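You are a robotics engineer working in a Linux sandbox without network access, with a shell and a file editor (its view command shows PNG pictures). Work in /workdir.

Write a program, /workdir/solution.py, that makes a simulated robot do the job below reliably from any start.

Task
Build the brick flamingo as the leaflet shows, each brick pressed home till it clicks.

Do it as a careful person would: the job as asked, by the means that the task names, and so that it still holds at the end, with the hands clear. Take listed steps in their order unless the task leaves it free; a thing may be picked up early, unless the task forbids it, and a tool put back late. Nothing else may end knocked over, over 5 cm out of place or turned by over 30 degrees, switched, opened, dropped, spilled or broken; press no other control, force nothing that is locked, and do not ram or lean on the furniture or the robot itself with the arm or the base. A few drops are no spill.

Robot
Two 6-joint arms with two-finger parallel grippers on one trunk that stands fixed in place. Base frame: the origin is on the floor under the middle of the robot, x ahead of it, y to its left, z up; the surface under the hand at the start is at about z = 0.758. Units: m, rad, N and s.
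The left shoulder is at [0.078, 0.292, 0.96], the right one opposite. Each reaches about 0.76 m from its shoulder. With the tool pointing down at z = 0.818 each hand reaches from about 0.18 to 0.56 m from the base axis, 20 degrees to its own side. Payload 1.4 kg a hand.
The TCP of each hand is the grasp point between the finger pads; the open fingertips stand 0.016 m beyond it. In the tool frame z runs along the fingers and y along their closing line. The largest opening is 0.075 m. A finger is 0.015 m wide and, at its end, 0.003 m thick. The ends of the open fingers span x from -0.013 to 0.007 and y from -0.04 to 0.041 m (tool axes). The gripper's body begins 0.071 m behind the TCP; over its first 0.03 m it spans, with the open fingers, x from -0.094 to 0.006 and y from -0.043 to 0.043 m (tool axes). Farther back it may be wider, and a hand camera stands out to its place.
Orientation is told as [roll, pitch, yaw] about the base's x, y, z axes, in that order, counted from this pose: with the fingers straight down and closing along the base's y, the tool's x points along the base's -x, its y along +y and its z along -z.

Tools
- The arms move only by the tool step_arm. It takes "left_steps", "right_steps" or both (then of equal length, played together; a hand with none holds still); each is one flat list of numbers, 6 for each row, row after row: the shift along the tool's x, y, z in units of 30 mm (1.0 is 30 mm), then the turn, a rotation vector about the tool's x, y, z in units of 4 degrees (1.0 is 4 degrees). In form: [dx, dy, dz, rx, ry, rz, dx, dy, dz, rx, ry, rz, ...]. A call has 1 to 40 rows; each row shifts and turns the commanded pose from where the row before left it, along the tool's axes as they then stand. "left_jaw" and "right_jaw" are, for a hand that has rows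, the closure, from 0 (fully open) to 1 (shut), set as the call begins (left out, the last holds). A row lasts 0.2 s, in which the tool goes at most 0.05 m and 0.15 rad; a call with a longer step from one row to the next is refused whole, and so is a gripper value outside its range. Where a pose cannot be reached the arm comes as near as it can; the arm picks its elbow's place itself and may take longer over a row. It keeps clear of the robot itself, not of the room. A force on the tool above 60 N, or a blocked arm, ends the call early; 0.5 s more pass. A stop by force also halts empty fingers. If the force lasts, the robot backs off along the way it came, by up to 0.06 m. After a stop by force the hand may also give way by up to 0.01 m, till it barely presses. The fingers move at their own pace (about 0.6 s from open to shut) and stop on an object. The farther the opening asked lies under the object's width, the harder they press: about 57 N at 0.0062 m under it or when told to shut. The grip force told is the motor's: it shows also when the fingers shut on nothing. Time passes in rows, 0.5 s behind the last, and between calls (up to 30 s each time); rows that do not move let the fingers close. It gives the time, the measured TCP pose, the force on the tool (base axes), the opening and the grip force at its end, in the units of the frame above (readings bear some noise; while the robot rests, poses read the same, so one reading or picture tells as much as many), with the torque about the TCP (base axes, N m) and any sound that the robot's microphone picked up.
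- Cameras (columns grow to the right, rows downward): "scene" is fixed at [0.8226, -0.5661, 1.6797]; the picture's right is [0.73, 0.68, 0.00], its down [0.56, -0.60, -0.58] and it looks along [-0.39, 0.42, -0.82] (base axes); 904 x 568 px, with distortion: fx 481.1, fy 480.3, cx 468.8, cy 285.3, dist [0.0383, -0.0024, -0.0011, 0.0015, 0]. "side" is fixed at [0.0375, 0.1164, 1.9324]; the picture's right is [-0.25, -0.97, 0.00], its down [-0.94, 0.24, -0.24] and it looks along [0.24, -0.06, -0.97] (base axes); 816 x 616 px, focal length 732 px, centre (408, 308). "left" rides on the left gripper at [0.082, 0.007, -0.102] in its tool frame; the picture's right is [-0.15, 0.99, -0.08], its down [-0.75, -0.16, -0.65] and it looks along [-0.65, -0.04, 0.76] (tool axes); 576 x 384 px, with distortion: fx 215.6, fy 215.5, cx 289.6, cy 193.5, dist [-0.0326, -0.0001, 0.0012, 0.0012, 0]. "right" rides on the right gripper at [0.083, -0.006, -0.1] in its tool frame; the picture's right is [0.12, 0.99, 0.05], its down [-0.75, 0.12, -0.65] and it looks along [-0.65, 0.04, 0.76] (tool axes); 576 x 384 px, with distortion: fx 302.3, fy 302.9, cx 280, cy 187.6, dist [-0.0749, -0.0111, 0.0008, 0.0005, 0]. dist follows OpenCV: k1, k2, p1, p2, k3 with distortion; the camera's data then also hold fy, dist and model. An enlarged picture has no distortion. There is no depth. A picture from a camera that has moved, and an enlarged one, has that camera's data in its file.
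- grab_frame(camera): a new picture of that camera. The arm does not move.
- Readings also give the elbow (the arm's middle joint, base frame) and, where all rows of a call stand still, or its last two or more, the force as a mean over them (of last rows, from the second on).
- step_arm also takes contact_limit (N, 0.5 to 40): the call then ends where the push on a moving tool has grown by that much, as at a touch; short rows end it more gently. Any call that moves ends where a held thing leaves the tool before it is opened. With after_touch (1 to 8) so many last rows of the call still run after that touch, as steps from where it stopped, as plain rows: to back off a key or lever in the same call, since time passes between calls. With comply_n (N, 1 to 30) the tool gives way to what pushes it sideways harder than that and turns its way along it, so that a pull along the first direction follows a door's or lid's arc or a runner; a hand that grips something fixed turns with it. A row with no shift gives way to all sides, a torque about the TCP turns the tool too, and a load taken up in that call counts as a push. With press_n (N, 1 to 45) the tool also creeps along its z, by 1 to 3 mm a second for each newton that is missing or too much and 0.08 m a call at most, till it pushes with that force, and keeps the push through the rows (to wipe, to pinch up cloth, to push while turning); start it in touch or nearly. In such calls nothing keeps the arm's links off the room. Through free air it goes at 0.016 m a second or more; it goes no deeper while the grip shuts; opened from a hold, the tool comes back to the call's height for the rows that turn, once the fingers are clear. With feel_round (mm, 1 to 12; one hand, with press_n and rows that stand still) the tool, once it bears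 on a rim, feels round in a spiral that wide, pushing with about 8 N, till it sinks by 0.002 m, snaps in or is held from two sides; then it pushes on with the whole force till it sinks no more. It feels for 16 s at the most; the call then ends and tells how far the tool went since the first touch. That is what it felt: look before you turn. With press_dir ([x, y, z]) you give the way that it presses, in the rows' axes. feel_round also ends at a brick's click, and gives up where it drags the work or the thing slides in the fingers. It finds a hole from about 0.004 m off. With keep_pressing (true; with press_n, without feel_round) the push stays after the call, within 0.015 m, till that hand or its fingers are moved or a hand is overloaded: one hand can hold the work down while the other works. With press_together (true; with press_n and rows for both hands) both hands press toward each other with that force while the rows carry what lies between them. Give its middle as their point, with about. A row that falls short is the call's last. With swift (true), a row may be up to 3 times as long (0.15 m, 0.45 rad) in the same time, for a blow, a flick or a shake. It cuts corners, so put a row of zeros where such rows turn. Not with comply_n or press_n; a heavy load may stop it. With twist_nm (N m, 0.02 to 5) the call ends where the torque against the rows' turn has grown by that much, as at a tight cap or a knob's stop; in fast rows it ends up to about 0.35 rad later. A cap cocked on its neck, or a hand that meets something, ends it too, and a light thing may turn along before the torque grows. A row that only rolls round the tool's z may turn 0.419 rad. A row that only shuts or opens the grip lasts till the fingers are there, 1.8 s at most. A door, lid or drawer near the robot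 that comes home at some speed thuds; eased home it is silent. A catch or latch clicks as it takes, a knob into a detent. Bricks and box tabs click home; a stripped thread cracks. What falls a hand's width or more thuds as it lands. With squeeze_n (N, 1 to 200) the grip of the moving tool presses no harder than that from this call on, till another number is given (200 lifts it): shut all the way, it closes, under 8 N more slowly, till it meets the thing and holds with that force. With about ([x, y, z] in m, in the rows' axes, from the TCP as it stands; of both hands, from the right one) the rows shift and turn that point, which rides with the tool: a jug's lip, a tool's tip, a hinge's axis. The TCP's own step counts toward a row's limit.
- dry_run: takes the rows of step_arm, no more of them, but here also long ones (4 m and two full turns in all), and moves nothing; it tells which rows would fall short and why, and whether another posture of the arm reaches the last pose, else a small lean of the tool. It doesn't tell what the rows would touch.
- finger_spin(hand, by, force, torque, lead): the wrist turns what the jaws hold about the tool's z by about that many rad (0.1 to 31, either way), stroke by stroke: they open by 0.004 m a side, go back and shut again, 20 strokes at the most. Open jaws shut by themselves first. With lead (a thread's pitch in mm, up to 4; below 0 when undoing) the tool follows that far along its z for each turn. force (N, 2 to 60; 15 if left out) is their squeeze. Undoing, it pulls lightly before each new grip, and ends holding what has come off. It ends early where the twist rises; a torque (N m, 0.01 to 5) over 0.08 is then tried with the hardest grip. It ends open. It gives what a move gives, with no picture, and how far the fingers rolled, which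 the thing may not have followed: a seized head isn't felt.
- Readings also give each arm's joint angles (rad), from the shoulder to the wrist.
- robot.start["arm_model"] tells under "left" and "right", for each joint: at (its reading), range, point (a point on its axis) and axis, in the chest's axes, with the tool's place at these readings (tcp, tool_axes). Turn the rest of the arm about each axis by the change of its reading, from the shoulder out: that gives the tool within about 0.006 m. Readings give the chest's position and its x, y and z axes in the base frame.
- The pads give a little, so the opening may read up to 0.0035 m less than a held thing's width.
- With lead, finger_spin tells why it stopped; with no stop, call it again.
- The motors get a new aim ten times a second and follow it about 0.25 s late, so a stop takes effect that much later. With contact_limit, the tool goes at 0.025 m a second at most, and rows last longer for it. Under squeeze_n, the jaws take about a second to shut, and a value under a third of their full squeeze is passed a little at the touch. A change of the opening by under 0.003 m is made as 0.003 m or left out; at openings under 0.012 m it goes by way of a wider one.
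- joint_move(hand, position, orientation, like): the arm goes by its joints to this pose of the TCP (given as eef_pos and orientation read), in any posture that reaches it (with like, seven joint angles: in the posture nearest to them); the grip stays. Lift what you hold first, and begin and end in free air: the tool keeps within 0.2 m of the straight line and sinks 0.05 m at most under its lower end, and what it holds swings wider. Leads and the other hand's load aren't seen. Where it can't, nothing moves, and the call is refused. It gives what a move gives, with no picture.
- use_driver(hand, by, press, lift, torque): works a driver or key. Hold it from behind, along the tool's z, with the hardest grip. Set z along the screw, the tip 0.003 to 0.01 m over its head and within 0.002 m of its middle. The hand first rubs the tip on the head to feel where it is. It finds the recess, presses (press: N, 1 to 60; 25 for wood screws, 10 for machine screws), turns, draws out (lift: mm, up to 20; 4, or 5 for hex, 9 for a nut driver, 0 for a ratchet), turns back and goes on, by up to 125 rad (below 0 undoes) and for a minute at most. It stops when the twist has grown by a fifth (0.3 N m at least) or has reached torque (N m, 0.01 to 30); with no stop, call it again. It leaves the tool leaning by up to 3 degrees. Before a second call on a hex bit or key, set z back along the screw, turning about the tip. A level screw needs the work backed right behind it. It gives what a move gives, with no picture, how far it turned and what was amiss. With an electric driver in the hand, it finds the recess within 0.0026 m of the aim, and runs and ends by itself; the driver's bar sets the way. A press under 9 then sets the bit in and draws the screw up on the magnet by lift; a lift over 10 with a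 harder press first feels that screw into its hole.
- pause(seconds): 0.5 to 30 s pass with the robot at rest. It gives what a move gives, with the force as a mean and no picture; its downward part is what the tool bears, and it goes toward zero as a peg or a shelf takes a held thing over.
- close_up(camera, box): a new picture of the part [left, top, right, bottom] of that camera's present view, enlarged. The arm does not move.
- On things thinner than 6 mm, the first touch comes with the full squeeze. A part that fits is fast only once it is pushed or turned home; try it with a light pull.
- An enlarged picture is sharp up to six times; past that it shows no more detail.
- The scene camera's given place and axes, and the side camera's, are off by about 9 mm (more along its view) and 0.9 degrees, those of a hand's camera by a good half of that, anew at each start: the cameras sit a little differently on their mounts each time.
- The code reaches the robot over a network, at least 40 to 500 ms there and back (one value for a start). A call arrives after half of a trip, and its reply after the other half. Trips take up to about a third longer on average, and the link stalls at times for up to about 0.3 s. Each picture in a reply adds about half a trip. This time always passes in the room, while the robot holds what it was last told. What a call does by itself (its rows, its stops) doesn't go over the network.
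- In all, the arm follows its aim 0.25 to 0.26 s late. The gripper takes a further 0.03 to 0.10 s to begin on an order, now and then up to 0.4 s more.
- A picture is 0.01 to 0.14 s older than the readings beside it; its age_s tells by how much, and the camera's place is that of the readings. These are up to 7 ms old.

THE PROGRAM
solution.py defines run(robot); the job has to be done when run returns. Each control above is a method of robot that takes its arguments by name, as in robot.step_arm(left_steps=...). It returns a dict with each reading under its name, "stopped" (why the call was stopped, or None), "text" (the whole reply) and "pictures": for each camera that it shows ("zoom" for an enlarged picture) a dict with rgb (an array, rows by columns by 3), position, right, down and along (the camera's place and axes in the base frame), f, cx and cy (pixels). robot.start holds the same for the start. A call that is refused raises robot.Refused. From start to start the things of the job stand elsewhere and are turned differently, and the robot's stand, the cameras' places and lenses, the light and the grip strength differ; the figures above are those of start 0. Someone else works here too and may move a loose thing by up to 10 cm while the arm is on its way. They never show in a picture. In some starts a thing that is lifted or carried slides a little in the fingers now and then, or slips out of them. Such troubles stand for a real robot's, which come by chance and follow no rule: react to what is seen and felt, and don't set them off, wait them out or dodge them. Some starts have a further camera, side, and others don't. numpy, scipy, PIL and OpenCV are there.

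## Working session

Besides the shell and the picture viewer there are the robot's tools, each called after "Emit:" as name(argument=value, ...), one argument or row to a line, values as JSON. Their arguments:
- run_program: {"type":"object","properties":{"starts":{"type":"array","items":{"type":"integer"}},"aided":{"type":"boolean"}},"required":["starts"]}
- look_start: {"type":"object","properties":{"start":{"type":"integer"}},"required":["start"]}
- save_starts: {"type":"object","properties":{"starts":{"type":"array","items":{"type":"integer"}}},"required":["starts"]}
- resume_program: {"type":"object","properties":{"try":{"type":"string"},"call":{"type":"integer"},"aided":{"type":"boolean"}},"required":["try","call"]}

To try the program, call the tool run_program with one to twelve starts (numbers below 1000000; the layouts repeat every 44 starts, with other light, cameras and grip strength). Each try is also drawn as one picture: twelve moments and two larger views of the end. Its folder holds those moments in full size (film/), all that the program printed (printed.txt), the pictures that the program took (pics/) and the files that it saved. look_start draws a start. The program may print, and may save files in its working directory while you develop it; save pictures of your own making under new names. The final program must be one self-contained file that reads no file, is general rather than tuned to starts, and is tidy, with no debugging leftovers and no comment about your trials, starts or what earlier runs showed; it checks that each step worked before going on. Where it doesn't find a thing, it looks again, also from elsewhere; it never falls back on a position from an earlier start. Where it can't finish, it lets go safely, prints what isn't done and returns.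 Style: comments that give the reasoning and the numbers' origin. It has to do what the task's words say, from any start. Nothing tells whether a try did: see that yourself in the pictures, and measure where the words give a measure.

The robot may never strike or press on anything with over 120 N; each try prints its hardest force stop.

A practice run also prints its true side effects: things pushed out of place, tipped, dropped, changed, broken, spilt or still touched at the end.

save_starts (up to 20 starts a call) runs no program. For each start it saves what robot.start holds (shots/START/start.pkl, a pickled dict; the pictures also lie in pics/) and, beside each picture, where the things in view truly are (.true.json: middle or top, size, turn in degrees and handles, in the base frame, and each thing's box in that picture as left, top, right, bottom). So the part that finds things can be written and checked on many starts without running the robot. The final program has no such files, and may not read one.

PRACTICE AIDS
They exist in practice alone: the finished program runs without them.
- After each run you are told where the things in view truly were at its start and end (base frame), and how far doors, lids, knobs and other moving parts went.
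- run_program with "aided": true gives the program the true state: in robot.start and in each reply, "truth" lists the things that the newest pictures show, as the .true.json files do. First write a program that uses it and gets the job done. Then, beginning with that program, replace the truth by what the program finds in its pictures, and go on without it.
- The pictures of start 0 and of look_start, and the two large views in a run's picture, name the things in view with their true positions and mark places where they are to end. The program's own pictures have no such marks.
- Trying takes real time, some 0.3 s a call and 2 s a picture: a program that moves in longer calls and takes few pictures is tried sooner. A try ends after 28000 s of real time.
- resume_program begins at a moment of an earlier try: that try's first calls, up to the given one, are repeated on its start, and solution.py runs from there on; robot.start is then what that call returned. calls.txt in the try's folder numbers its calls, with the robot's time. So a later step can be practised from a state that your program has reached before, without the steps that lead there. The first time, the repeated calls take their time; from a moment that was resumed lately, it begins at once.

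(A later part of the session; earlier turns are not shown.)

View /workdir/view/m1.png

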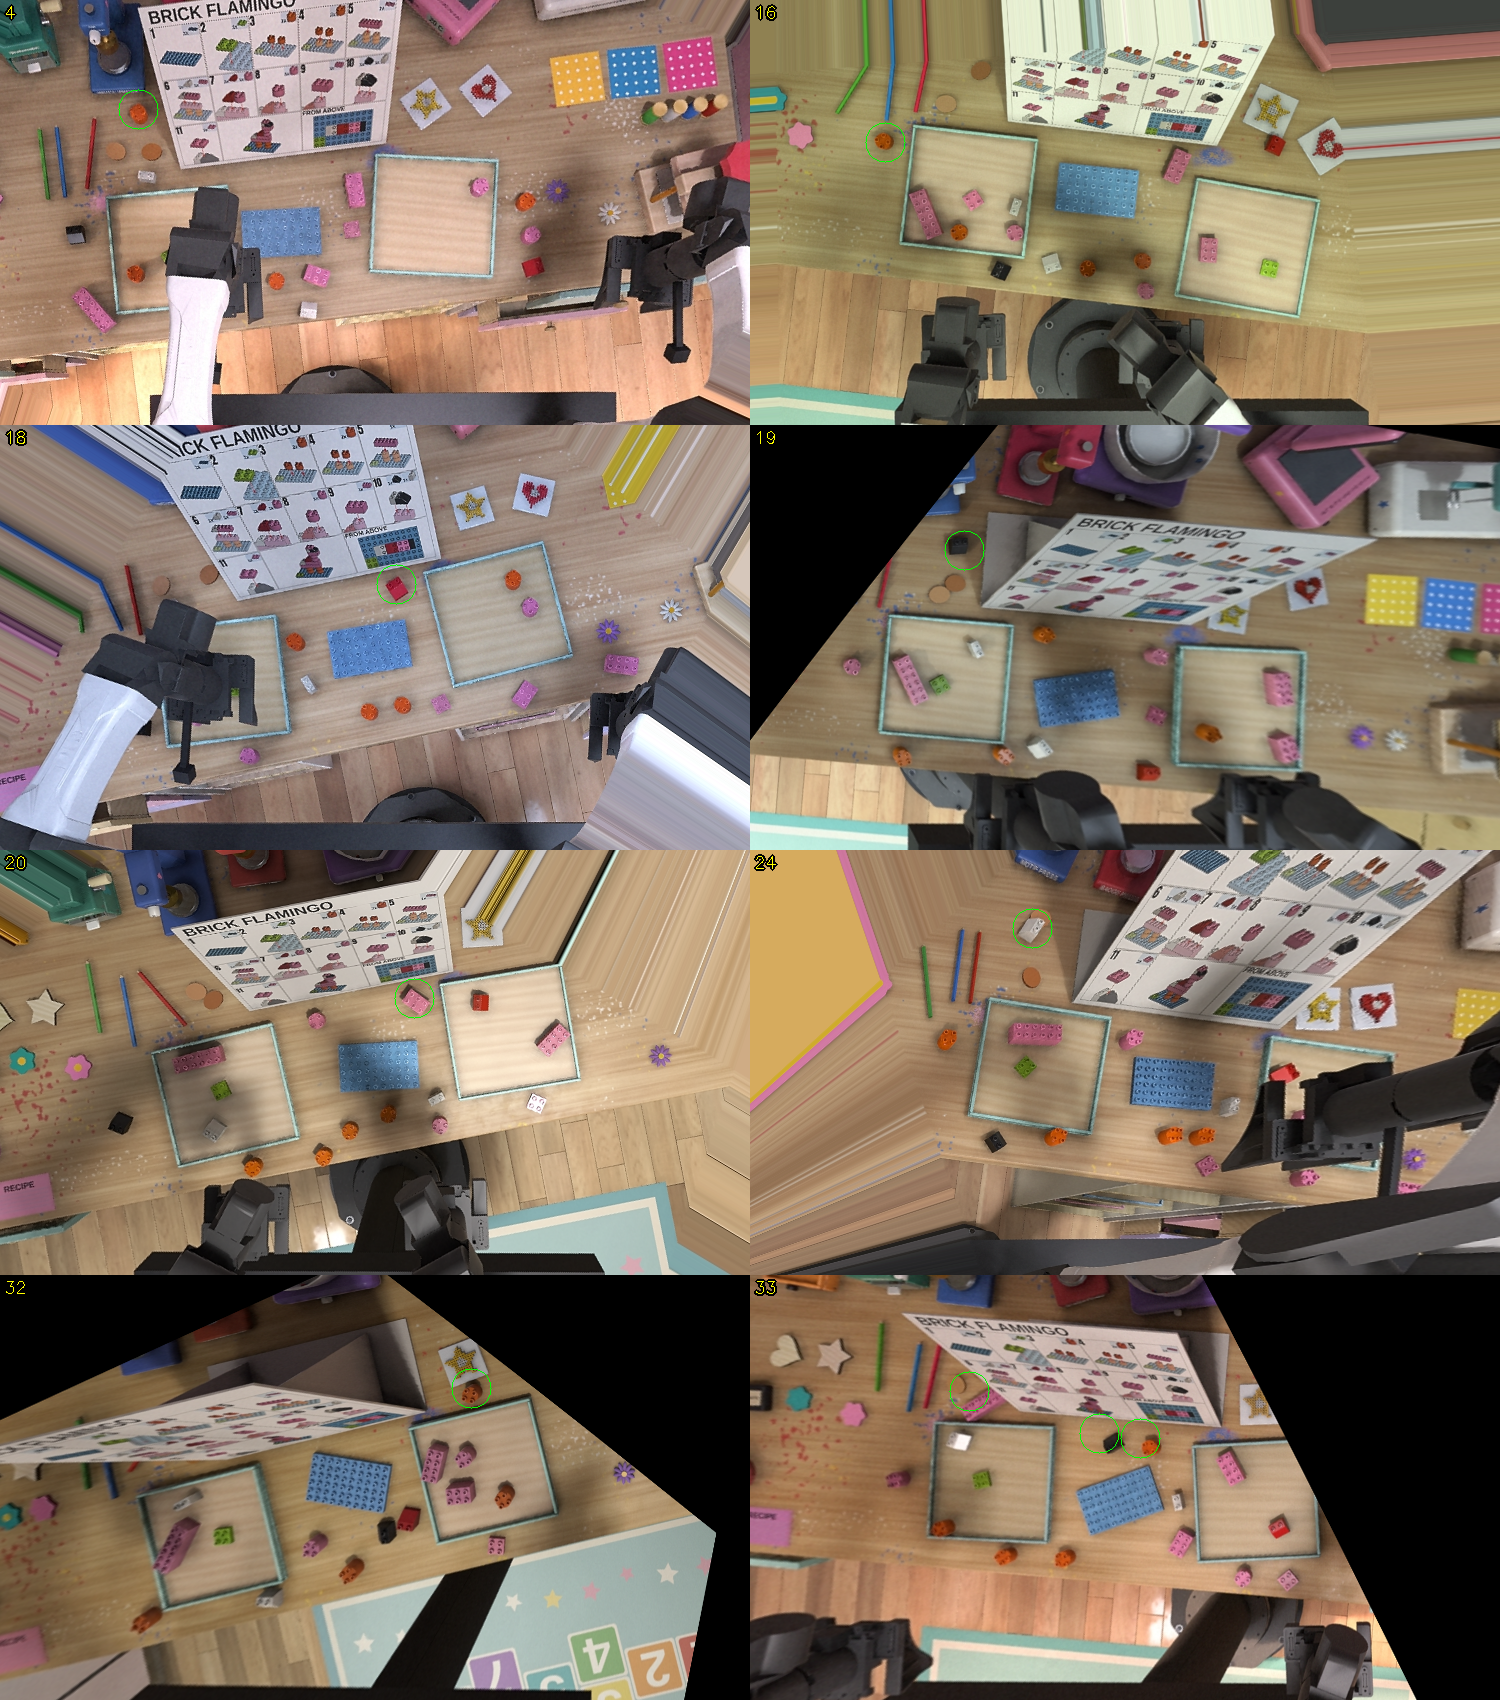

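```bash
cd /workdir && ls -la . src dev && wc -l src/*.py dev/*.py
```

```text
.:
total 44
drwxr-xr-x  9 agent agent 4096 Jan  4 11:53 .
drwxr-xr-x 22 root  root  4096 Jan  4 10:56 ..
drwxr-xr-x  3 agent agent 4096 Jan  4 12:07 dev
drwxr-xr-x  2 agent agent 4096 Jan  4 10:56 pics
drwxr-xr-x 21 agent agent 4096 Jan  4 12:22 runs
drwxr-xr-x 62 agent agent 4096 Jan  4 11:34 shots
-rw-r--r--  1 agent agent 1519 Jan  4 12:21 solution.py
drwxr-xr-x  3 agent agent 4096 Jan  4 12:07 src
drwxr-xr-x  3 agent agent 4096 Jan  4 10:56 start0
drwxr-xr-x  2 agent agent 4096 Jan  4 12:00 view

dev:
total 36
drwxr-xr-x 3 agent agent 4096 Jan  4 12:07 .
drwxr-xr-x 9 agent agent 4096 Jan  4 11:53 ..
drwxr-xr-x 2 agent agent 4096 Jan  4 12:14 __pycache__
-rw-r--r-- 1 agent agent 5782 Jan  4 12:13 exp.py
-rw-r--r-- 1 agent agent  981 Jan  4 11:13 montage.py
-rw-r--r-- 1 agent agent 2239 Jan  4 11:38 rig.py
-rw-r--r-- 1 agent agent  418 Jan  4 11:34 shots.py
-rw-r--r-- 1 agent agent 1895 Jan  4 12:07 viz.py

src:
total 68
drwxr-xr-x 3 agent agent 4096 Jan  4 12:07 .
drwxr-xr-x 9 agent agent 4096 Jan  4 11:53 ..
drwxr-xr-x 2 agent agent 4096 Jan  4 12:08 __pycache__
-rw-r--r-- 1 agent agent 4977 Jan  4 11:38 a_geom.py
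-rw-r--r-- 1 agent agent 8952 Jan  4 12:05 b_shapes.py
-rw-r--r-- 1 agent agent 9881 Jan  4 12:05 c_fit.py
-rw-r--r-- 1 agent agent 8651 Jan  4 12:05 d_find.py
-rw-r--r-- 1 agent agent 4699 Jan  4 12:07 e_arm.py
-rw-r--r-- 1 agent agent 1426 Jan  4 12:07 f_calib.py
  141 src/a_geom.py
  184 src/b_shapes.py
  198 src/c_fit.py
  165 src/d_find.py
   99 src/e_arm.py
   30 src/f_calib.py
   94 dev/exp.py
   20 dev/montage.py
   46 dev/rig.py
    9 dev/shots.py
   25 dev/viz.py
 1011 total
```

```bash
cd /workdir && cat src/a_geom.py src/b_shapes.py
```

```text
import cv2
import numpy as np
from scipy import ndimage, optimize
from scipy.spatial import ConvexHull
from scipy.spatial.transform import Rotation

MM = 0.001
DEG = np.pi / 180
EX, EY, EZ = np.eye(3)


# ----------------------------------------------------------------------------
# Rigid frames (4 x 4 matrices)
# ----------------------------------------------------------------------------

def frame(rotation=None, position=(0, 0, 0)):
    T = np.eye(4)
    if rotation is not None:
        T[:3, :3] = rotation
    T[:3, 3] = position
    return T


def shift(x=0.0, y=0.0, z=0.0):
    return frame(position=(x, y, z))


def turn(rotvec):
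    return frame(cv2.Rodrigues(np.asarray(rotvec, float))[0])


def rotvec_of(T):
    return Rotation.from_matrix(T[:3, :3]).as_rotvec()


def inv(T):
    return frame(T[:3, :3].T, -T[:3, :3].T @ T[:3, 3])


def apply(T, points):
    return np.asarray(points) @ T[:3, :3].T + T[:3, 3]


def unit(v):
    return v / (np.linalg.norm(v, axis=-1, keepdims=True) + 1e-12)


def norm(v):
    return float(np.linalg.norm(v))


def from_twist(v):
    """Frame from six numbers: a shift and a rotation vector."""
    return frame(turn(v[3:])[:3, :3], v[:3])


def to_twist(T):
    return np.r_[T[:3, 3], rotvec_of(T)]


def yaw_of(T):
    return np.arctan2(T[1, 0], T[0, 0])


def wrap(angle, period=2 * np.pi):
    return (angle + period / 2) % period - period / 2


def blend(A, B, share):
    """The frame that lies this share of the straight way from A to B."""
    return A @ from_twist(share * to_twist(inv(A) @ B))


# ----------------------------------------------------------------------------
# Arm kinematics
# ----------------------------------------------------------------------------

FINGERS_DOWN = frame(np.diag([-1.0, 1.0, -1.0]))   # the pose that reads [0, 0, 0]


class Kinematics:
    """One arm: swing, shoulder, elbow, wrist pitch, wrist side, roll.

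    Angles count from the posture with the upper arm upright, the forearm ahead
    and the fingers down. The lengths are those of robot.start["arm_model"].
    """

    AXES = np.array([EZ, EY, EY, EY, EX, EZ])

    def __init__(self, model, chest):
        used = [0, 1, 3, 4, 5, 6]                    # the third joint is fixed
        zero = np.array([0, 0, 1, 1, 1, 0]) * np.pi / 2
        T, points, limits = frame(position=chest), [], []
        for j, reading, own_axis in zip(used, zero, self.AXES):
            axis, point = np.array(model["axis"][j]), np.array(model["point"][j])
            points.append(apply(T, point))
            sign = np.sign(T[:3, :3] @ axis @ own_axis)
            limits.append(np.sort(sign * (np.array(model["range"][j]) - reading)))
            T = T @ shift(*point) @ turn(axis * (reading - model["at"][j])) @ shift(*-point)
        self.points, self.limits = np.array(points), np.array(limits)
        self.home = shift(*apply(T, model["tcp"])) @ FINGERS_DOWN
        swing, shoulder, elbow, wrist, side, _ = self.points
        self.base = np.r_[swing[:2], shoulder[2]]
        self.shoulder_out = shoulder[0] - swing[0]
        self.upper, self.fore = norm(elbow - shoulder), norm(wrist - elbow)
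        self.fore_angle = np.arctan2(*(wrist - elbow)[[0, 2]])
        self.wrist_drop = wrist[2] - side[2]
        self.wrist_in_tool = apply(inv(self.home), np.r_[wrist[:2], side[2]])

    def links(self, q):
        """How each link has moved from the zero posture."""
        T, out = np.eye(4), []
        for angle, axis, point in zip(q, self.AXES, self.points):
            step = turn(axis * angle)
            step[:3, 3] = point - step[:3, :3] @ point
            T = T @ step
            out.append(T)
        return out

    def forward(self, q):
        return self.links(q)[-1] @ self.home

    def inverse(self, T):
        """Joint angles for one tool frame or a stack of them; NaN out of reach."""
        R = T[..., :3, :3]
        w = T[..., :3, 3] + R @ self.wrist_in_tool - self.base
        swing = np.arctan2(w[..., 1], w[..., 0])
        c, s = np.cos(swing)[..., None], np.sin(swing)[..., None]
        M = R * [-1, 1, -1]
        ahead, left = c * M[..., 0, :] + s * M[..., 1, :], c * M[..., 1, :] - s * M[..., 0, :]
        pitch = np.arctan2(ahead[..., 2], M[..., 2, 2])
        side = -np.arcsin(np.clip(left[..., 2], -1, 1))
        roll = np.arctan2(left[..., 0], left[..., 1])
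        r = np.hypot(w[..., 0], w[..., 1]) - self.shoulder_out + self.wrist_drop * np.sin(pitch)
        z = w[..., 2] + self.wrist_drop * np.cos(pitch)
        cosine = (r * r + z * z - self.upper ** 2 - self.fore ** 2) / (2 * self.upper * self.fore)
        bend = np.arccos(np.where(np.abs(cosine) <= 1, cosine, np.nan))
        shoulder = np.arctan2(r, z) - np.arctan2(self.fore * np.sin(bend),
                                                 self.upper + self.fore * np.cos(bend))
        elbow = bend - self.fore_angle
        return np.stack([swing, shoulder, elbow, pitch - shoulder - elbow, side, roll], -1)
from a_geom import *


# ----------------------------------------------------------------------------
# Brick shapes
# ----------------------------------------------------------------------------

# Twice the usual toy-brick grid; stud and lip sizes are measured in close-ups.
PITCH = 16 * MM
BRICK_HEIGHT = 19.2 * MM
PLATE_HEIGHT = 6.4 * MM
PLAY = 0.25 * MM                # a brick's side stands this far inside its grid cell
STUD_HEIGHT = 4.3 * MM
STUD_RADIUS = 4.65 * MM
HOLE_RADIUS = 2.9 * MM
SLOPE_LIP = 6.6 * MM           # upright rim at the foot of a slope
EDGE_STEP = 1.3 * MM           # spacing of the points that stand for an edge


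class Convex:
    """A convex solid, kept as the planes of its faces."""

    def __init__(self, corners):
        self.corners = np.asarray(corners, float)
        self.planes = np.unique(ConvexHull(self.corners).equations.round(7), axis=0)

    def hides(self, points, eye):
        """Which of the lines of sight from eye to the points pass through it."""
        height = points @ self.planes[:, :3].T + self.planes[:, 3] + 0.02 * MM
        rate = (eye - points) @ self.planes[:, :3].T
        t = -height / np.where(np.abs(rate) < 1e-12, 1e-12, rate)
        enter = np.where(rate < 0, t, 0).max(1)
        leave = np.where(rate >= 0, t, 1).min(1)
        return enter < leave


class Cylinders:
    """Upright cylinders of one size."""

    def __init__(self, centres, radius, bottom, top):
        self.centres = np.asarray(centres, float).reshape(-1, 2)
        self.radius, self.bottom, self.top = radius, bottom, top

    def hides(self, points, eye):
        ray = eye - points
        rise = np.where(np.abs(ray[:, 2]) < 1e-9, 1e-9, ray[:, 2])
        ends = (np.array([[self.bottom + 0.02 * MM], [self.top - 0.02 * MM]]) - points[:, 2]) / rise
        enter, leave = np.maximum(ends.min(0), 0), np.minimum(ends.max(0), 1)
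        hidden = np.zeros(len(points), bool)
        k = np.flatnonzero(enter < leave)
        dx, dy = (self.centres[:, i] - points[k, i, None] for i in (0, 1))
        rx, ry = ray[k, :1], ray[k, 1:2]
        t = np.clip((dx * rx + dy * ry) / (rx * rx + ry * ry + 1e-12), enter[k, None], leave[k, None])
        hidden[k] = (np.hypot(dx - t * rx, dy - t * ry) < self.radius - 0.05 * MM).any(1)
        return hidden

    def rims(self, height, radius=None):
        """Points and tangents of a level circle on each cylinder."""
        radius = radius or self.radius
        count = 4 * int(round(2 * np.pi * radius / EDGE_STEP / 4))
        angle = (np.arange(count) + 0.5) * 2 * np.pi / count
        outward = np.c_[np.cos(angle), np.sin(angle), np.zeros(count)]
        middles = np.c_[self.centres, np.full(len(self.centres), height)]
        points = (middles[:, None] + radius * outward).reshape(-1, 3)
        return points, np.tile(np.cross(EZ, outward), (len(middles), 1))

    def flanks(self, eye):
        """Points and tangents of the upright outlines as seen from eye."""
        toward = eye[:2] - self.centres
        ratio = np.minimum(self.radius / (np.linalg.norm(toward, axis=1, keepdims=True) + 1e-9), 1)
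        toward = unit(toward)
        across = toward[:, ::-1] * [-1, 1] * np.sqrt(1 - ratio ** 2)
        feet = np.vstack([self.centres + self.radius * (toward * ratio + s * across) for s in (1, -1)])
        heights = np.arange(self.bottom + EDGE_STEP, self.top - EDGE_STEP / 2, EDGE_STEP)
        points = np.c_[np.repeat(feet, len(heights), 0), np.tile(heights, len(feet))]
        return points, np.tile(EZ, (len(points), 1))


def straight_edge(a, b):
    count = max(1, int(round(norm(b - a) / EDGE_STEP)) - 1)
    share = (np.arange(count)[:, None] + 1) / (count + 1)
    return a + share * (b - a), np.tile(unit(b - a), (count, 1))


class Shape:
    """A kind of brick. Its frame lies in the middle of its underside, z up
    through the studs and x along the flamingo; a slope falls toward +x."""

    def __init__(self, name, colour, nx, ny, height=BRICK_HEIGHT, form="box"):
        self.name, self.colour, self.height, self.form = name, colour, height, form
        self.half = a, b = np.array([nx, ny]) * PITCH / 2 - PLAY
        self.symmetry = 1 if form == "slope" else 4 if nx == ny else 2
        columns = range(1 if form == "slope" else nx)
        centres = [((i - (nx - 1) / 2) * PITCH, (j - (ny - 1) / 2) * PITCH)
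                   for i in columns for j in range(ny)]
        self.studs = Cylinders(centres, STUD_RADIUS, height, height + STUD_HEIGHT)
        if form == "round":
            self.body = Cylinders([0, 0], a, 0, height)
            edges = [self.body.rims(0), self.body.rims(height)]
            self.corners = np.vstack([points[::3] for points, _ in edges])
        else:
            profile = [(-a, 0), (a, 0), (a, height), (-a, height)]
            if form == "slope":
                profile[2:3] = [(a, SLOPE_LIP), (0, height)]
            near, far = (np.array([(x, y, z) for x, z in profile]) for y in (-b, b))
            edges = [straight_edge(p, q) for p, q in zip(near, far)]
            edges += [straight_edge(side[i - 1], side[i]) for side in (near, far)
                      for i in range(len(profile))]
            self.corners = np.vstack([near, far])
            self.body = Convex(self.corners)
        self.body_points = sum(len(points) for points, _ in edges)
        edges += [self.studs.rims(self.studs.top, HOLE_RADIUS), self.studs.rims(self.studs.top),
                  self.studs.rims(height)]
        self.points, self.tangents = (np.vstack(part) for part in zip(*edges))
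        self.middle = np.array([0, 0, height / 2])
        self.reach = float(np.linalg.norm(self.corners[:, :2], axis=1).max())

    def hides(self, points, eye):
        return self.body.hides(points, eye) | self.studs.hides(points, eye)

    def edges(self, eye):
        """Points and tangents of the edges that can be seen from eye, and
        which of them belong to studs."""
        points, tangents = self.points, self.tangents
        on_stud = np.arange(len(points)) >= self.body_points
        if self.form == "round":
            flank, upright = self.body.flanks(eye)
            points, tangents = np.vstack([points, flank]), np.vstack([tangents, upright])
            on_stud = np.r_[on_stud, np.zeros(len(flank), bool)]
        seen = ~self.hides(points, eye)
        return points[seen], tangents[seen], on_stud[seen]


class Finger:
    """One finger in the tool's axes, with its pad in the plane y = 0."""

    # Measured in the hand cameras' pictures (mm): the outline that they see,
    # up the outer edge, over the tip and down the pad's far edge ...
    OUTLINE = [(5.5, 7.5, -7), (6.3, 2.9, 16), (6.3, 0, 16), (-4.8, 0, 16), (-18.6, 0, 0), (-39, 1.8, -20)]
    # ... and cross-sections as (z, far x, thickness); the near side is at x = 6.5.
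    SECTIONS = [(16, -5, 3), (-7, -26, 8), (-40, -66, 26)]

    def __init__(self, side):
        nodes = np.array(self.OUTLINE) * [MM, side * MM, MM]
        edges = [straight_edge(a, b) for a, b in zip(nodes, nodes[1:])]
        self.points, self.tangents = (np.vstack(part) for part in zip(*edges))
        rings = [[(x, y, z + 0.5) for x in (7, far - 0.5) for y in (-0.3, thick + 0.5)]
                 for z, far, thick in self.SECTIONS]
        self.pieces = [Convex(np.array(a + b) * [MM, side * MM, MM]) for a, b in zip(rings, rings[1:])]

    def hides(self, points, eye):
        return np.any([piece.hides(points, eye) for piece in self.pieces], axis=0)


class Jaws:
    """Both fingers at a given opening, in the tool's frame."""

    FINGERS = {side: Finger(side) for side in (1, -1)}

    def __init__(self, gap):
        self.placed = [(finger, side * gap / 2 * EY) for side, finger in self.FINGERS.items()]

    def hides(self, points, eye):
        return np.any([finger.hides(points - at, eye - at) for finger, at in self.placed], axis=0)

    def edges(self, eye):
        points = np.vstack([finger.points + at for finger, at in self.placed])
        return points, np.vstack([finger.tangents for finger, _ in self.placed]), np.zeros(len(points), bool)


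BASE = Shape("base plate", "blue", 10, 6, PLATE_HEIGHT)
GREEN_PLATE = Shape("green 2x2 plate", "green", 2, 2, PLATE_HEIGHT)
ORANGE_ROUND = Shape("orange round brick", "orange", 2, 2, form="round")
PINK_6 = Shape("pink 2x6 brick", "pink", 6, 2)
PINK_4 = Shape("pink 2x4 brick", "pink", 4, 2)
PINK_3 = Shape("pink 2x3 brick", "pink", 3, 2)
PINK_ROUND = Shape("pink round brick", "pink", 2, 2, form="round")
PINK_PLATE = Shape("pink 2x2 plate", "pink", 2, 2, PLATE_HEIGHT)
WHITE_SLOPE = Shape("white slope", "white", 2, 2, form="slope")
RED_SLOPE = Shape("red slope", "red", 2, 2, form="slope")
BLACK_SLOPE = Shape("black slope", "black", 2, 2, form="slope")
WHITE_1 = Shape("white 1x2 brick", "white", 1, 2)
SHAPES = (BASE, GREEN_PLATE, ORANGE_ROUND, PINK_6, PINK_4, PINK_3, PINK_ROUND, PINK_PLATE,
          WHITE_SLOPE, RED_SLOPE, BLACK_SLOPE, WHITE_1)
```

```bash
cd /workdir && cat src/c_fit.py
```

```text
from b_shapes import *


# ----------------------------------------------------------------------------
# Pictures, and fitting shapes to their edges
# ----------------------------------------------------------------------------

def told_frame(data):
    """A camera's frame as its data give it: x right, y down, z along the view."""
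    axes = np.array([data["right"], data["down"], data["along"]], float).T
    return frame(Rotation.from_matrix(axes).as_matrix(), data["position"])


def picture_from(data, camera=None, screens=()):
    centre = data["cx"] - 0.5, data["cy"] - 0.5        # counted from the first pixel's middle
    return Picture(data["rgb"], data["f"], centre, told_frame(data) if camera is None else camera, screens)


class Picture:
    """An undistorted picture."""

    def __init__(self, rgb, f, centre, camera, screens=()):
        self.rgb = np.asarray(rgb, np.float32)
        self.size = np.array(self.rgb.shape[1::-1])
        self.f, self.centre = f, np.asarray(centre, float)
        self.camera = camera                  # best known frame of the camera in the room
        self.screens = list(screens)          # (solid, frame in the camera) of what rides in front
        self.light = np.percentile(self.rgb[::8, ::8].mean(2), 80) + 1
        self.cache = {}

    def project(self, points):
        return points[..., :2] / np.maximum(points[..., 2:], 1e-3) * self.f + self.centre

    def rays(self, pixels):
        xy = (np.asarray(pixels, float) - self.centre) / self.f
        return np.concatenate([xy, np.ones_like(xy[..., :1])], -1)

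    def inside(self, pixels, margin=2):
        return ((pixels >= margin) & (pixels <= self.size - 1 - margin)).all(-1)

    def smooth(self, sigma):
        if sigma not in self.cache:
            self.cache[sigma] = cv2.GaussianBlur(self.rgb, (0, 0), sigma)
        return self.cache[sigma]

    def faint(self, brightness):
        """The colour change per pixel at which an edge begins to count."""
        return 1.2 + 0.012 * brightness

    def directions(self, spread):
        """Edge direction at each pixel as (cos, sin) of twice its angle, so that
        light-to-dark equals dark-to-light; near zero where there is no edge."""
        key = ("directions", spread)
        if key not in self.cache:
            image = self.smooth(0.8)
            gx, gy = (cv2.Scharr(image, -1, *d, scale=1 / 32) for d in ((1, 0), (0, 1)))
            xx, yy, xy = (gx * gx).sum(2), (gy * gy).sum(2), (gx * gy).sum(2)
            power = xx + yy
            scale = 0.6 * power + 0.4 * cv2.GaussianBlur(power, (0, 0), 1.5)
            scale += (1.5 * self.faint(image.mean(2))) ** 2
            field = np.dstack([(xx - yy) / scale, 2 * xy / scale])
            self.cache[key] = cv2.GaussianBlur(field, (0, 0), spread) if spread else field
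        return self.cache[key]


def sample(image, pixels):
    """Image values at an (n, m, 2) array of pixel positions."""
    return cv2.remap(image, np.asarray(pixels, np.float32), None, cv2.INTER_LINEAR,
                     borderMode=cv2.BORDER_REPLICATE)


class Outline:
    """The visible edges of a rigid group of bricks.

    parts: (shape, frame in the group) pairs; pose: the group in the camera
    frame; screens: (solid, frame in the camera) pairs that may stand in front.
    """

    def __init__(self, picture, parts, pose, screens=(), most=2500):
        self.picture = picture
        eye, found = inv(pose)[:3, 3], []
        for index, (shape, T) in enumerate(parts):
            points, tangents, on_stud = shape.edges(apply(inv(T), eye))
            found.append((apply(T, points), tangents @ T[:3, :3].T, on_stud,
                          np.full(len(points), index)))
        points, tangents, on_stud, part = (np.concatenate(column) for column in zip(*found))
        keep = np.flatnonzero(picture.inside(picture.project(apply(pose, points))))
        others = [(solid, inv(pose) @ T) for solid, T in [*screens, *picture.screens]]
        for solid, T in others + (list(parts) if len(parts) > 1 else []):
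            keep = keep[~solid.hides(apply(inv(T), points[keep]), apply(inv(T), eye))]
        self.share = len(keep) / max(len(points), 1)
        if len(keep) > most:
            keep = keep[np.linspace(0, len(keep) - 1, most).astype(int)]
        self.points, self.tangents = points[keep], tangents[keep]
        self.on_stud, self.part = on_stud[keep], part[keep]

    def __len__(self):
        return len(self.points)

    def draw(self, pose):
        """Pixels, edge normals, and weights that discount foreshortened edges."""
        X, t = apply(pose, self.points), self.tangents @ pose[:3, :3].T
        along = t[:, :2] - X[:, :2] / X[:, 2:] * t[:, 2:]
        weight = np.minimum(np.linalg.norm(along, axis=1), 1)
        return self.picture.project(X), unit(along)[:, ::-1] * [1, -1], weight

    def agreement(self, pose, offsets=((0, 0),), spread=0):
        """How well each point's edge direction matches the picture's, from -1
        to 1, for each pixel offset; and the points' weights."""
        pixels, normals, weight = self.draw(pose)
        field = sample(self.picture.directions(spread), pixels[:, None] + np.asarray(offsets))
        nx, ny = normals[:, :1], normals[:, 1:]
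        return field[..., 0] * (nx * nx - ny * ny) + field[..., 1] * 2 * nx * ny, weight

    def score(self, pose, chosen=slice(None)):
        """Mean agreement: about 0 by chance, above 0.4 for a good fit."""
        if len(self.points[chosen]) < 10:
            return 0.0
        match, weight = self.agreement(pose)
        return float(weight[chosen] @ match[chosen, 0] / weight[chosen].sum())

    def slide(self, pose, radius, step=2.0):
        """The best (score, pose) among shifts across the view within radius (m)."""
        if len(self) < 10:
            return 0.0, pose
        middle = apply(pose, self.points.mean(0))
        reach = max(radius * self.picture.f / middle[2], step)
        grid = np.arange(-int(reach / step), int(reach / step) + 1) * step
        offsets = np.stack(np.meshgrid(grid, grid), -1).reshape(-1, 2)
        offsets = offsets[np.hypot(*offsets.T) <= reach + step / 2]
        match, weight = self.agreement(pose, offsets, step / 2)
        scores = weight @ match / weight.sum()
        best = int(scores.argmax())
        return float(scores[best]), shift(*offsets[best] * middle[2] / self.picture.f) @ pose

    def nearby_edges(self, pixels, normals, reach):
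        """Offsets along each normal at which the picture has an edge, with
        their strengths between 0 and 1."""
        steps = np.arange(-reach - 2, reach + 3, dtype=float)
        line = pixels[:, None] + steps[:, None] * normals[:, None]
        side = normals[:, None, ::-1] * [1.2, -1.2]
        image = self.picture.smooth(0.7)
        left, middle, right = (sample(image, line + k * side) for k in (-1, 0, 1))
        profile = (left + middle + right) / 3
        slope = np.linalg.norm(profile[:, 2:] - profile[:, :-2], axis=2) / 2
        before, here, after = slope[:, :-2], slope[:, 1:-1], slope[:, 2:]
        crosswise = np.linalg.norm(right - left, axis=2)[:, 2:-2] / 2.4
        faint = self.picture.faint(profile[:, 2:-2].mean(2))
        strength = here ** 2 / (here ** 2 + 3 * crosswise ** 2 + (1.5 * faint) ** 2)
        strength *= ((here > before) & (here >= after)) * strength
        strength *= np.sqrt(here / (here.max(1, keepdims=True) + 1e-6))
        fraction = (before - after) / (2 * np.minimum(before - 2 * here + after, -1e-6))
        return steps[2:-2] + np.clip(fraction, -0.5, 0.5), strength


def belief(*spreads):
    """Information matrix for standard deviations of a frame's six freedoms."""
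    return np.diag(1 / np.square(np.hstack([np.broadcast_to(s, 3) for s in spreads])))


class Fit:
    """Refines the pose of a group of bricks until its edges lie on the picture's.

    prior is a (pose, information) pair in the group's own axes. Each round
    looks for edges near the drawn ones and narrows how far they may be off.
    """

    def __init__(self, picture, parts, pose, screens=(), prior=None, blur=3.0):
        expected, trust = prior or (pose, belief(20 * MM, 10 * DEG))
        self.pose, self.information = pose, np.zeros((6, 6))
        self.outline = Outline(picture, parts, pose, screens)
        for count, width in enumerate(np.geomspace(blur, 0.7, 5)):
            if count == 3:
                self.outline = Outline(picture, parts, self.pose, screens)
            if len(self.outline) < 20:
                break
            self.improve(width, expected, trust)
        self.score = self.outline.score(self.pose)

    def improve(self, width, expected, trust):
        outline = self.outline
        pixels, normals, weight = outline.draw(self.pose)
        offsets, strength = outline.nearby_edges(pixels, normals, int(2 * width + 2))
        X = apply(self.pose, outline.points)
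        push = np.c_[normals, -(normals * X[:, :2]).sum(1) / X[:, 2]] * outline.picture.f / X[:, 2:]
        push = push @ self.pose[:3, :3]
        J = np.c_[push, np.cross(outline.points, push)]
        # Neighbouring points share their errors (bevels, shadows), so each
        # counts as if it were uncertain by a pixel plus 0.3 mm.
        weight = weight / (1 + width ** 2 / 2 + (0.3 * MM * outline.picture.f / X[:, 2]) ** 2)
        to_prior, step = to_twist(inv(self.pose) @ expected), np.zeros(6)
        for _ in range(6):
            chance = strength * np.exp(-0.5 * ((offsets - (J @ step)[:, None]) / width) ** 2)
            chance /= chance.sum(1, keepdims=True) + 0.15
            self.information = J.T @ (J * (weight * chance.sum(1))[:, None])
            pull = J.T @ (weight * (chance * offsets).sum(1))
            step = np.linalg.solve(self.information + trust, pull + trust @ to_prior)
        self.pose = self.pose @ from_twist(step)
```

```bash
cd /workdir && cat src/d_find.py
```

```text
from c_fit import *


# ----------------------------------------------------------------------------
# Finding bricks: studs first, then the shape that carries them
# ----------------------------------------------------------------------------

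WORK_AREA = np.array([[0.10, -0.80], [0.92, 0.80]])   # the table within the arms' reach
MAP_STEP = 0.6 * MM                                   # pixel size of the view from above

# Hue (degrees), saturation, and brightness against the picture's lighter parts.
# The ranges overlap on purpose: a colour only has to tell like shapes apart.
COLOURS = {"pink": ((-65, -8), (0.22, 0.68), (0, 9)), "red": ((-16, 13), (0.5, 1), (0, 9)),
           "orange": ((6, 42), (0.5, 1), (0, 9)), "green": ((50, 130), (0.3, 1), (0, 9)),
           "blue": ((180, 240), (0.22, 1), (0, 9)), "white": ((-120, 240), (0, 0.3), (0.58, 9)),
           "black": ((-120, 240), (0, 0.45), (0, 0.58))}


def on_level(picture, pixels, height):
    """Where the rays through these pixels meet a level plane."""
    rays = unit(picture.rays(pixels)) @ picture.camera[:3, :3].T
    eye = picture.camera[:3, 3]
    return eye + rays * (height - eye[2]) / np.minimum(rays[..., 2:], -0.3)


def from_above(picture, height, area):
    """The picture as its camera would take it when turned straight down, where
    all stud tops at this height are circles of one size. None if it shows
    nothing of the area."""
    grid = np.stack(np.meshgrid(*[np.linspace(0, n, 5) for n in picture.size]), -1).reshape(-1, 2)
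    seen = on_level(picture, grid, height)[:, :2]
    low, high = np.maximum(seen.min(0), area[0]), np.minimum(seen.max(0), area[1])
    if (high - low).min() < 2 * PITCH:
        return None
    eye = picture.camera[:3, 3]
    camera = frame(np.diag([1.0, -1.0, -1.0]), eye)
    f, centre = (eye[2] - height) / MAP_STEP, np.array([eye[0] - low[0], high[1] - eye[1]]) / MAP_STEP

    def lens(f, centre):
        return np.array([[f, 0, centre[0]], [0, f, centre[1]], [0, 0, 1]])

    warp = lens(picture.f, picture.centre) @ (inv(picture.camera) @ camera)[:3, :3] @ np.linalg.inv(lens(f, centre))
    source = picture.smooth(0.7) if picture.f > 1.5 * f else picture.rgb
    rgb = cv2.warpPerspective(source, warp, tuple(((high - low) / MAP_STEP).astype(int)),
                              flags=cv2.INTER_LINEAR | cv2.WARP_INVERSE_MAP)
    view = Picture(rgb, f, centre, camera)
    view.light = picture.light
    return view


def find_studs(view):
    """Middles and strengths of the double rings that hollow studs show from
    above; the middles as x + iy, in pixels from the point under the camera."""
    y, x = np.mgrid[-11:12, -11:12]
    radius, angle = np.hypot(x, y), np.arctan2(y, x)
    rings = sum(np.exp(-0.5 * ((radius - r / MAP_STEP) / 0.7) ** 2) / r for r in (STUD_RADIUS, HOLE_RADIUS))
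    field = view.directions(0)
    match = sum(cv2.filter2D(field[..., k], -1, rings / rings.sum() * wave(2 * angle))
                for k, wave in enumerate((np.cos, np.sin)))
    rows, columns = np.nonzero((match > 0.33) & (match == cv2.dilate(match, np.ones((21, 21)))))
    return (np.c_[columns, rows] - view.centre) @ [1, -1j], match[rows, columns]


def stud_grids(studs, strength):
    """Groups of studs that stand on one square grid, each as {cell: stud's index}."""
    pitch = PITCH / MAP_STEP
    pairs = np.argwhere(np.triu(np.abs(np.abs(studs[:, None] - studs) / pitch - 1) < 0.17))
    taken = set()
    for i, j in sorted(pairs, key=lambda pair: -strength[pair].min()):
        if i in taken or j in taken:
            continue
        grid, queue, step = {0j: i, 1 + 0j: j}, [0j, 1 + 0j], studs[j] - studs[i]
        for cell in queue:
            for way in (1, 1j, -1, -1j):
                here = studs[grid[cell]]
                ahead = here - studs[grid[cell - way]] if cell - way in grid else step * way
                miss = np.abs(studs - here - ahead)
                if cell + way not in grid and miss.min() < 0.17 * pitch and miss.argmin() not in grid.values():
                    grid[cell + way] = miss.argmin()
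                    queue.append(cell + way)
        if len(grid) > 2:
            taken.update(grid.values())
        yield grid


def colours_at(picture, pixels):
    """The colour names that suit these pixels, taken together."""
    rgb = np.median(sample(picture.rgb, pixels.reshape(1, -1, 2)), axis=1, keepdims=True)
    hue, saturation, _ = cv2.cvtColor(rgb / 255, cv2.COLOR_RGB2HSV)[0, 0]
    values = wrap(hue - 60, 360) + 60, saturation, rgb.mean() / picture.light
    return {name for name, ranges in COLOURS.items()
            if all(low <= value <= high for value, (low, high) in zip(values, ranges))}


def placements(grid, studs, strength, view):
    """The (shape, frame in the room) pairs that would explain a grid of studs."""
    around = studs[list(grid.values()), None] + 6 * MM / MAP_STEP * np.exp(0.4j * np.arange(16))
    colours = colours_at(view, np.stack([around.real, -around.imag], -1) + view.centre)
    options = []
    for shape in SHAPES:
        if shape.colour not in colours or (shape is BASE and len(grid) < 16):
            continue
        own = shape.studs.centres @ [1, 1j]
        cells = np.round((own - own[0]) / PITCH)
        for way in (1, 1j, -1, -1j)[:4 // shape.symmetry]:
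            for origin in {seen - cell * way for seen in grid for cell in cells}:
                pairs = [(k, grid[at]) for k, at in enumerate(origin + cells * way) if at in grid]
                if len(pairs) >= 2:
                    mine, theirs = np.array(pairs).T
                    support = strength[theirs].sum() - 0.3 * len(pairs) - 0.1 * (len(own) - len(pairs))
                    options.append((support, shape, own[mine], studs[theirs]))
    options.sort(key=lambda option: -option[0])
    for support, shape, own, seen in options[:8]:
        if support > options[0][0] - 0.3:
            # The grid's apparent size tells how far below the camera it lies.
            gain, origin = np.linalg.lstsq(np.vander(own, 2), seen, rcond=None)[0]
            middle = origin / abs(gain)
            place = view.camera[:3, 3] + [middle.real, middle.imag, -view.f / abs(gain) - shape.studs.top]
            yield shape, shift(*place) @ turn(EZ * np.angle(gain))


def tilt_of(T):
    return float(np.arccos(np.clip(T[2, 2], -1, 1)))


class Sighting:
    """A brick as one picture shows it."""

    def __init__(self, picture, shape, guess, screens=(), lean=6 * DEG):
        pose = inv(picture.camera) @ guess
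        trust = belief(15 * MM, (lean, lean, 10 * DEG))
        self.fit = fit = Fit(picture, [(shape, np.eye(4))], pose, screens, (pose, trust))
        self.shape, self.pose = shape, picture.camera @ fit.pose
        self.score = min(fit.outline.score(fit.pose, part) for part in (fit.outline.on_stud, ~fit.outline.on_stud))
        # Summed over the edges, so that a whole brick beats a part of itself.
        self.evidence = (fit.score - 0.4) * len(fit.outline)
        # Seen edge-on, any long line would pass for a row of studs.
        steep = unit(inv(fit.pose)[:3, 3] - shape.height * EZ)[2] > np.sin(24 * DEG)
        self.good = bool(self.score > 0.5 and steep and fit.outline.share > 0.45)


def recognise(picture, table, area=WORK_AREA):
    """All bricks that lie studs up in a picture, best first."""
    view = from_above(picture, table + 22 * MM, area)
    if view is None:
        return []
    studs, strength = find_studs(view)
    found = []
    for grid in stud_grids(studs, strength):
        ranked = []
        for shape, guess in placements(grid, studs, strength, view):
            # From afar the grid's size says little; the table's height says more.
            eye, ray = picture.camera[:3, 3], guess[:3, 3] - picture.camera[:3, 3]
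            height = np.clip(guess[2, 3], table - 8 * MM, table + 12 * MM)
            if abs(height - guess[2, 3]) < 0.1 * abs(ray[2]) and unit(ray)[2] < -0.4:
                guess[:3, 3] = eye + ray * (height - eye[2]) / ray[2]
                pose = inv(picture.camera) @ guess
                score, pose = Outline(picture, [(shape, np.eye(4))], pose, most=400).slide(pose, 1 * MM, 1.5)
                ranked.append((score, shape, picture.camera @ pose))
        ranked.sort(key=lambda option: -option[0])
        tried = [Sighting(picture, shape, guess) for score, shape, guess in ranked[:4]
                 if score > max(0.2, 0.6 * ranked[0][0])]
        if any(sighting.good for sighting in tried):
            found.append(max(tried, key=lambda sighting: sighting.good * sighting.evidence))
    return sorted(found, key=lambda sighting: -sighting.evidence)
```

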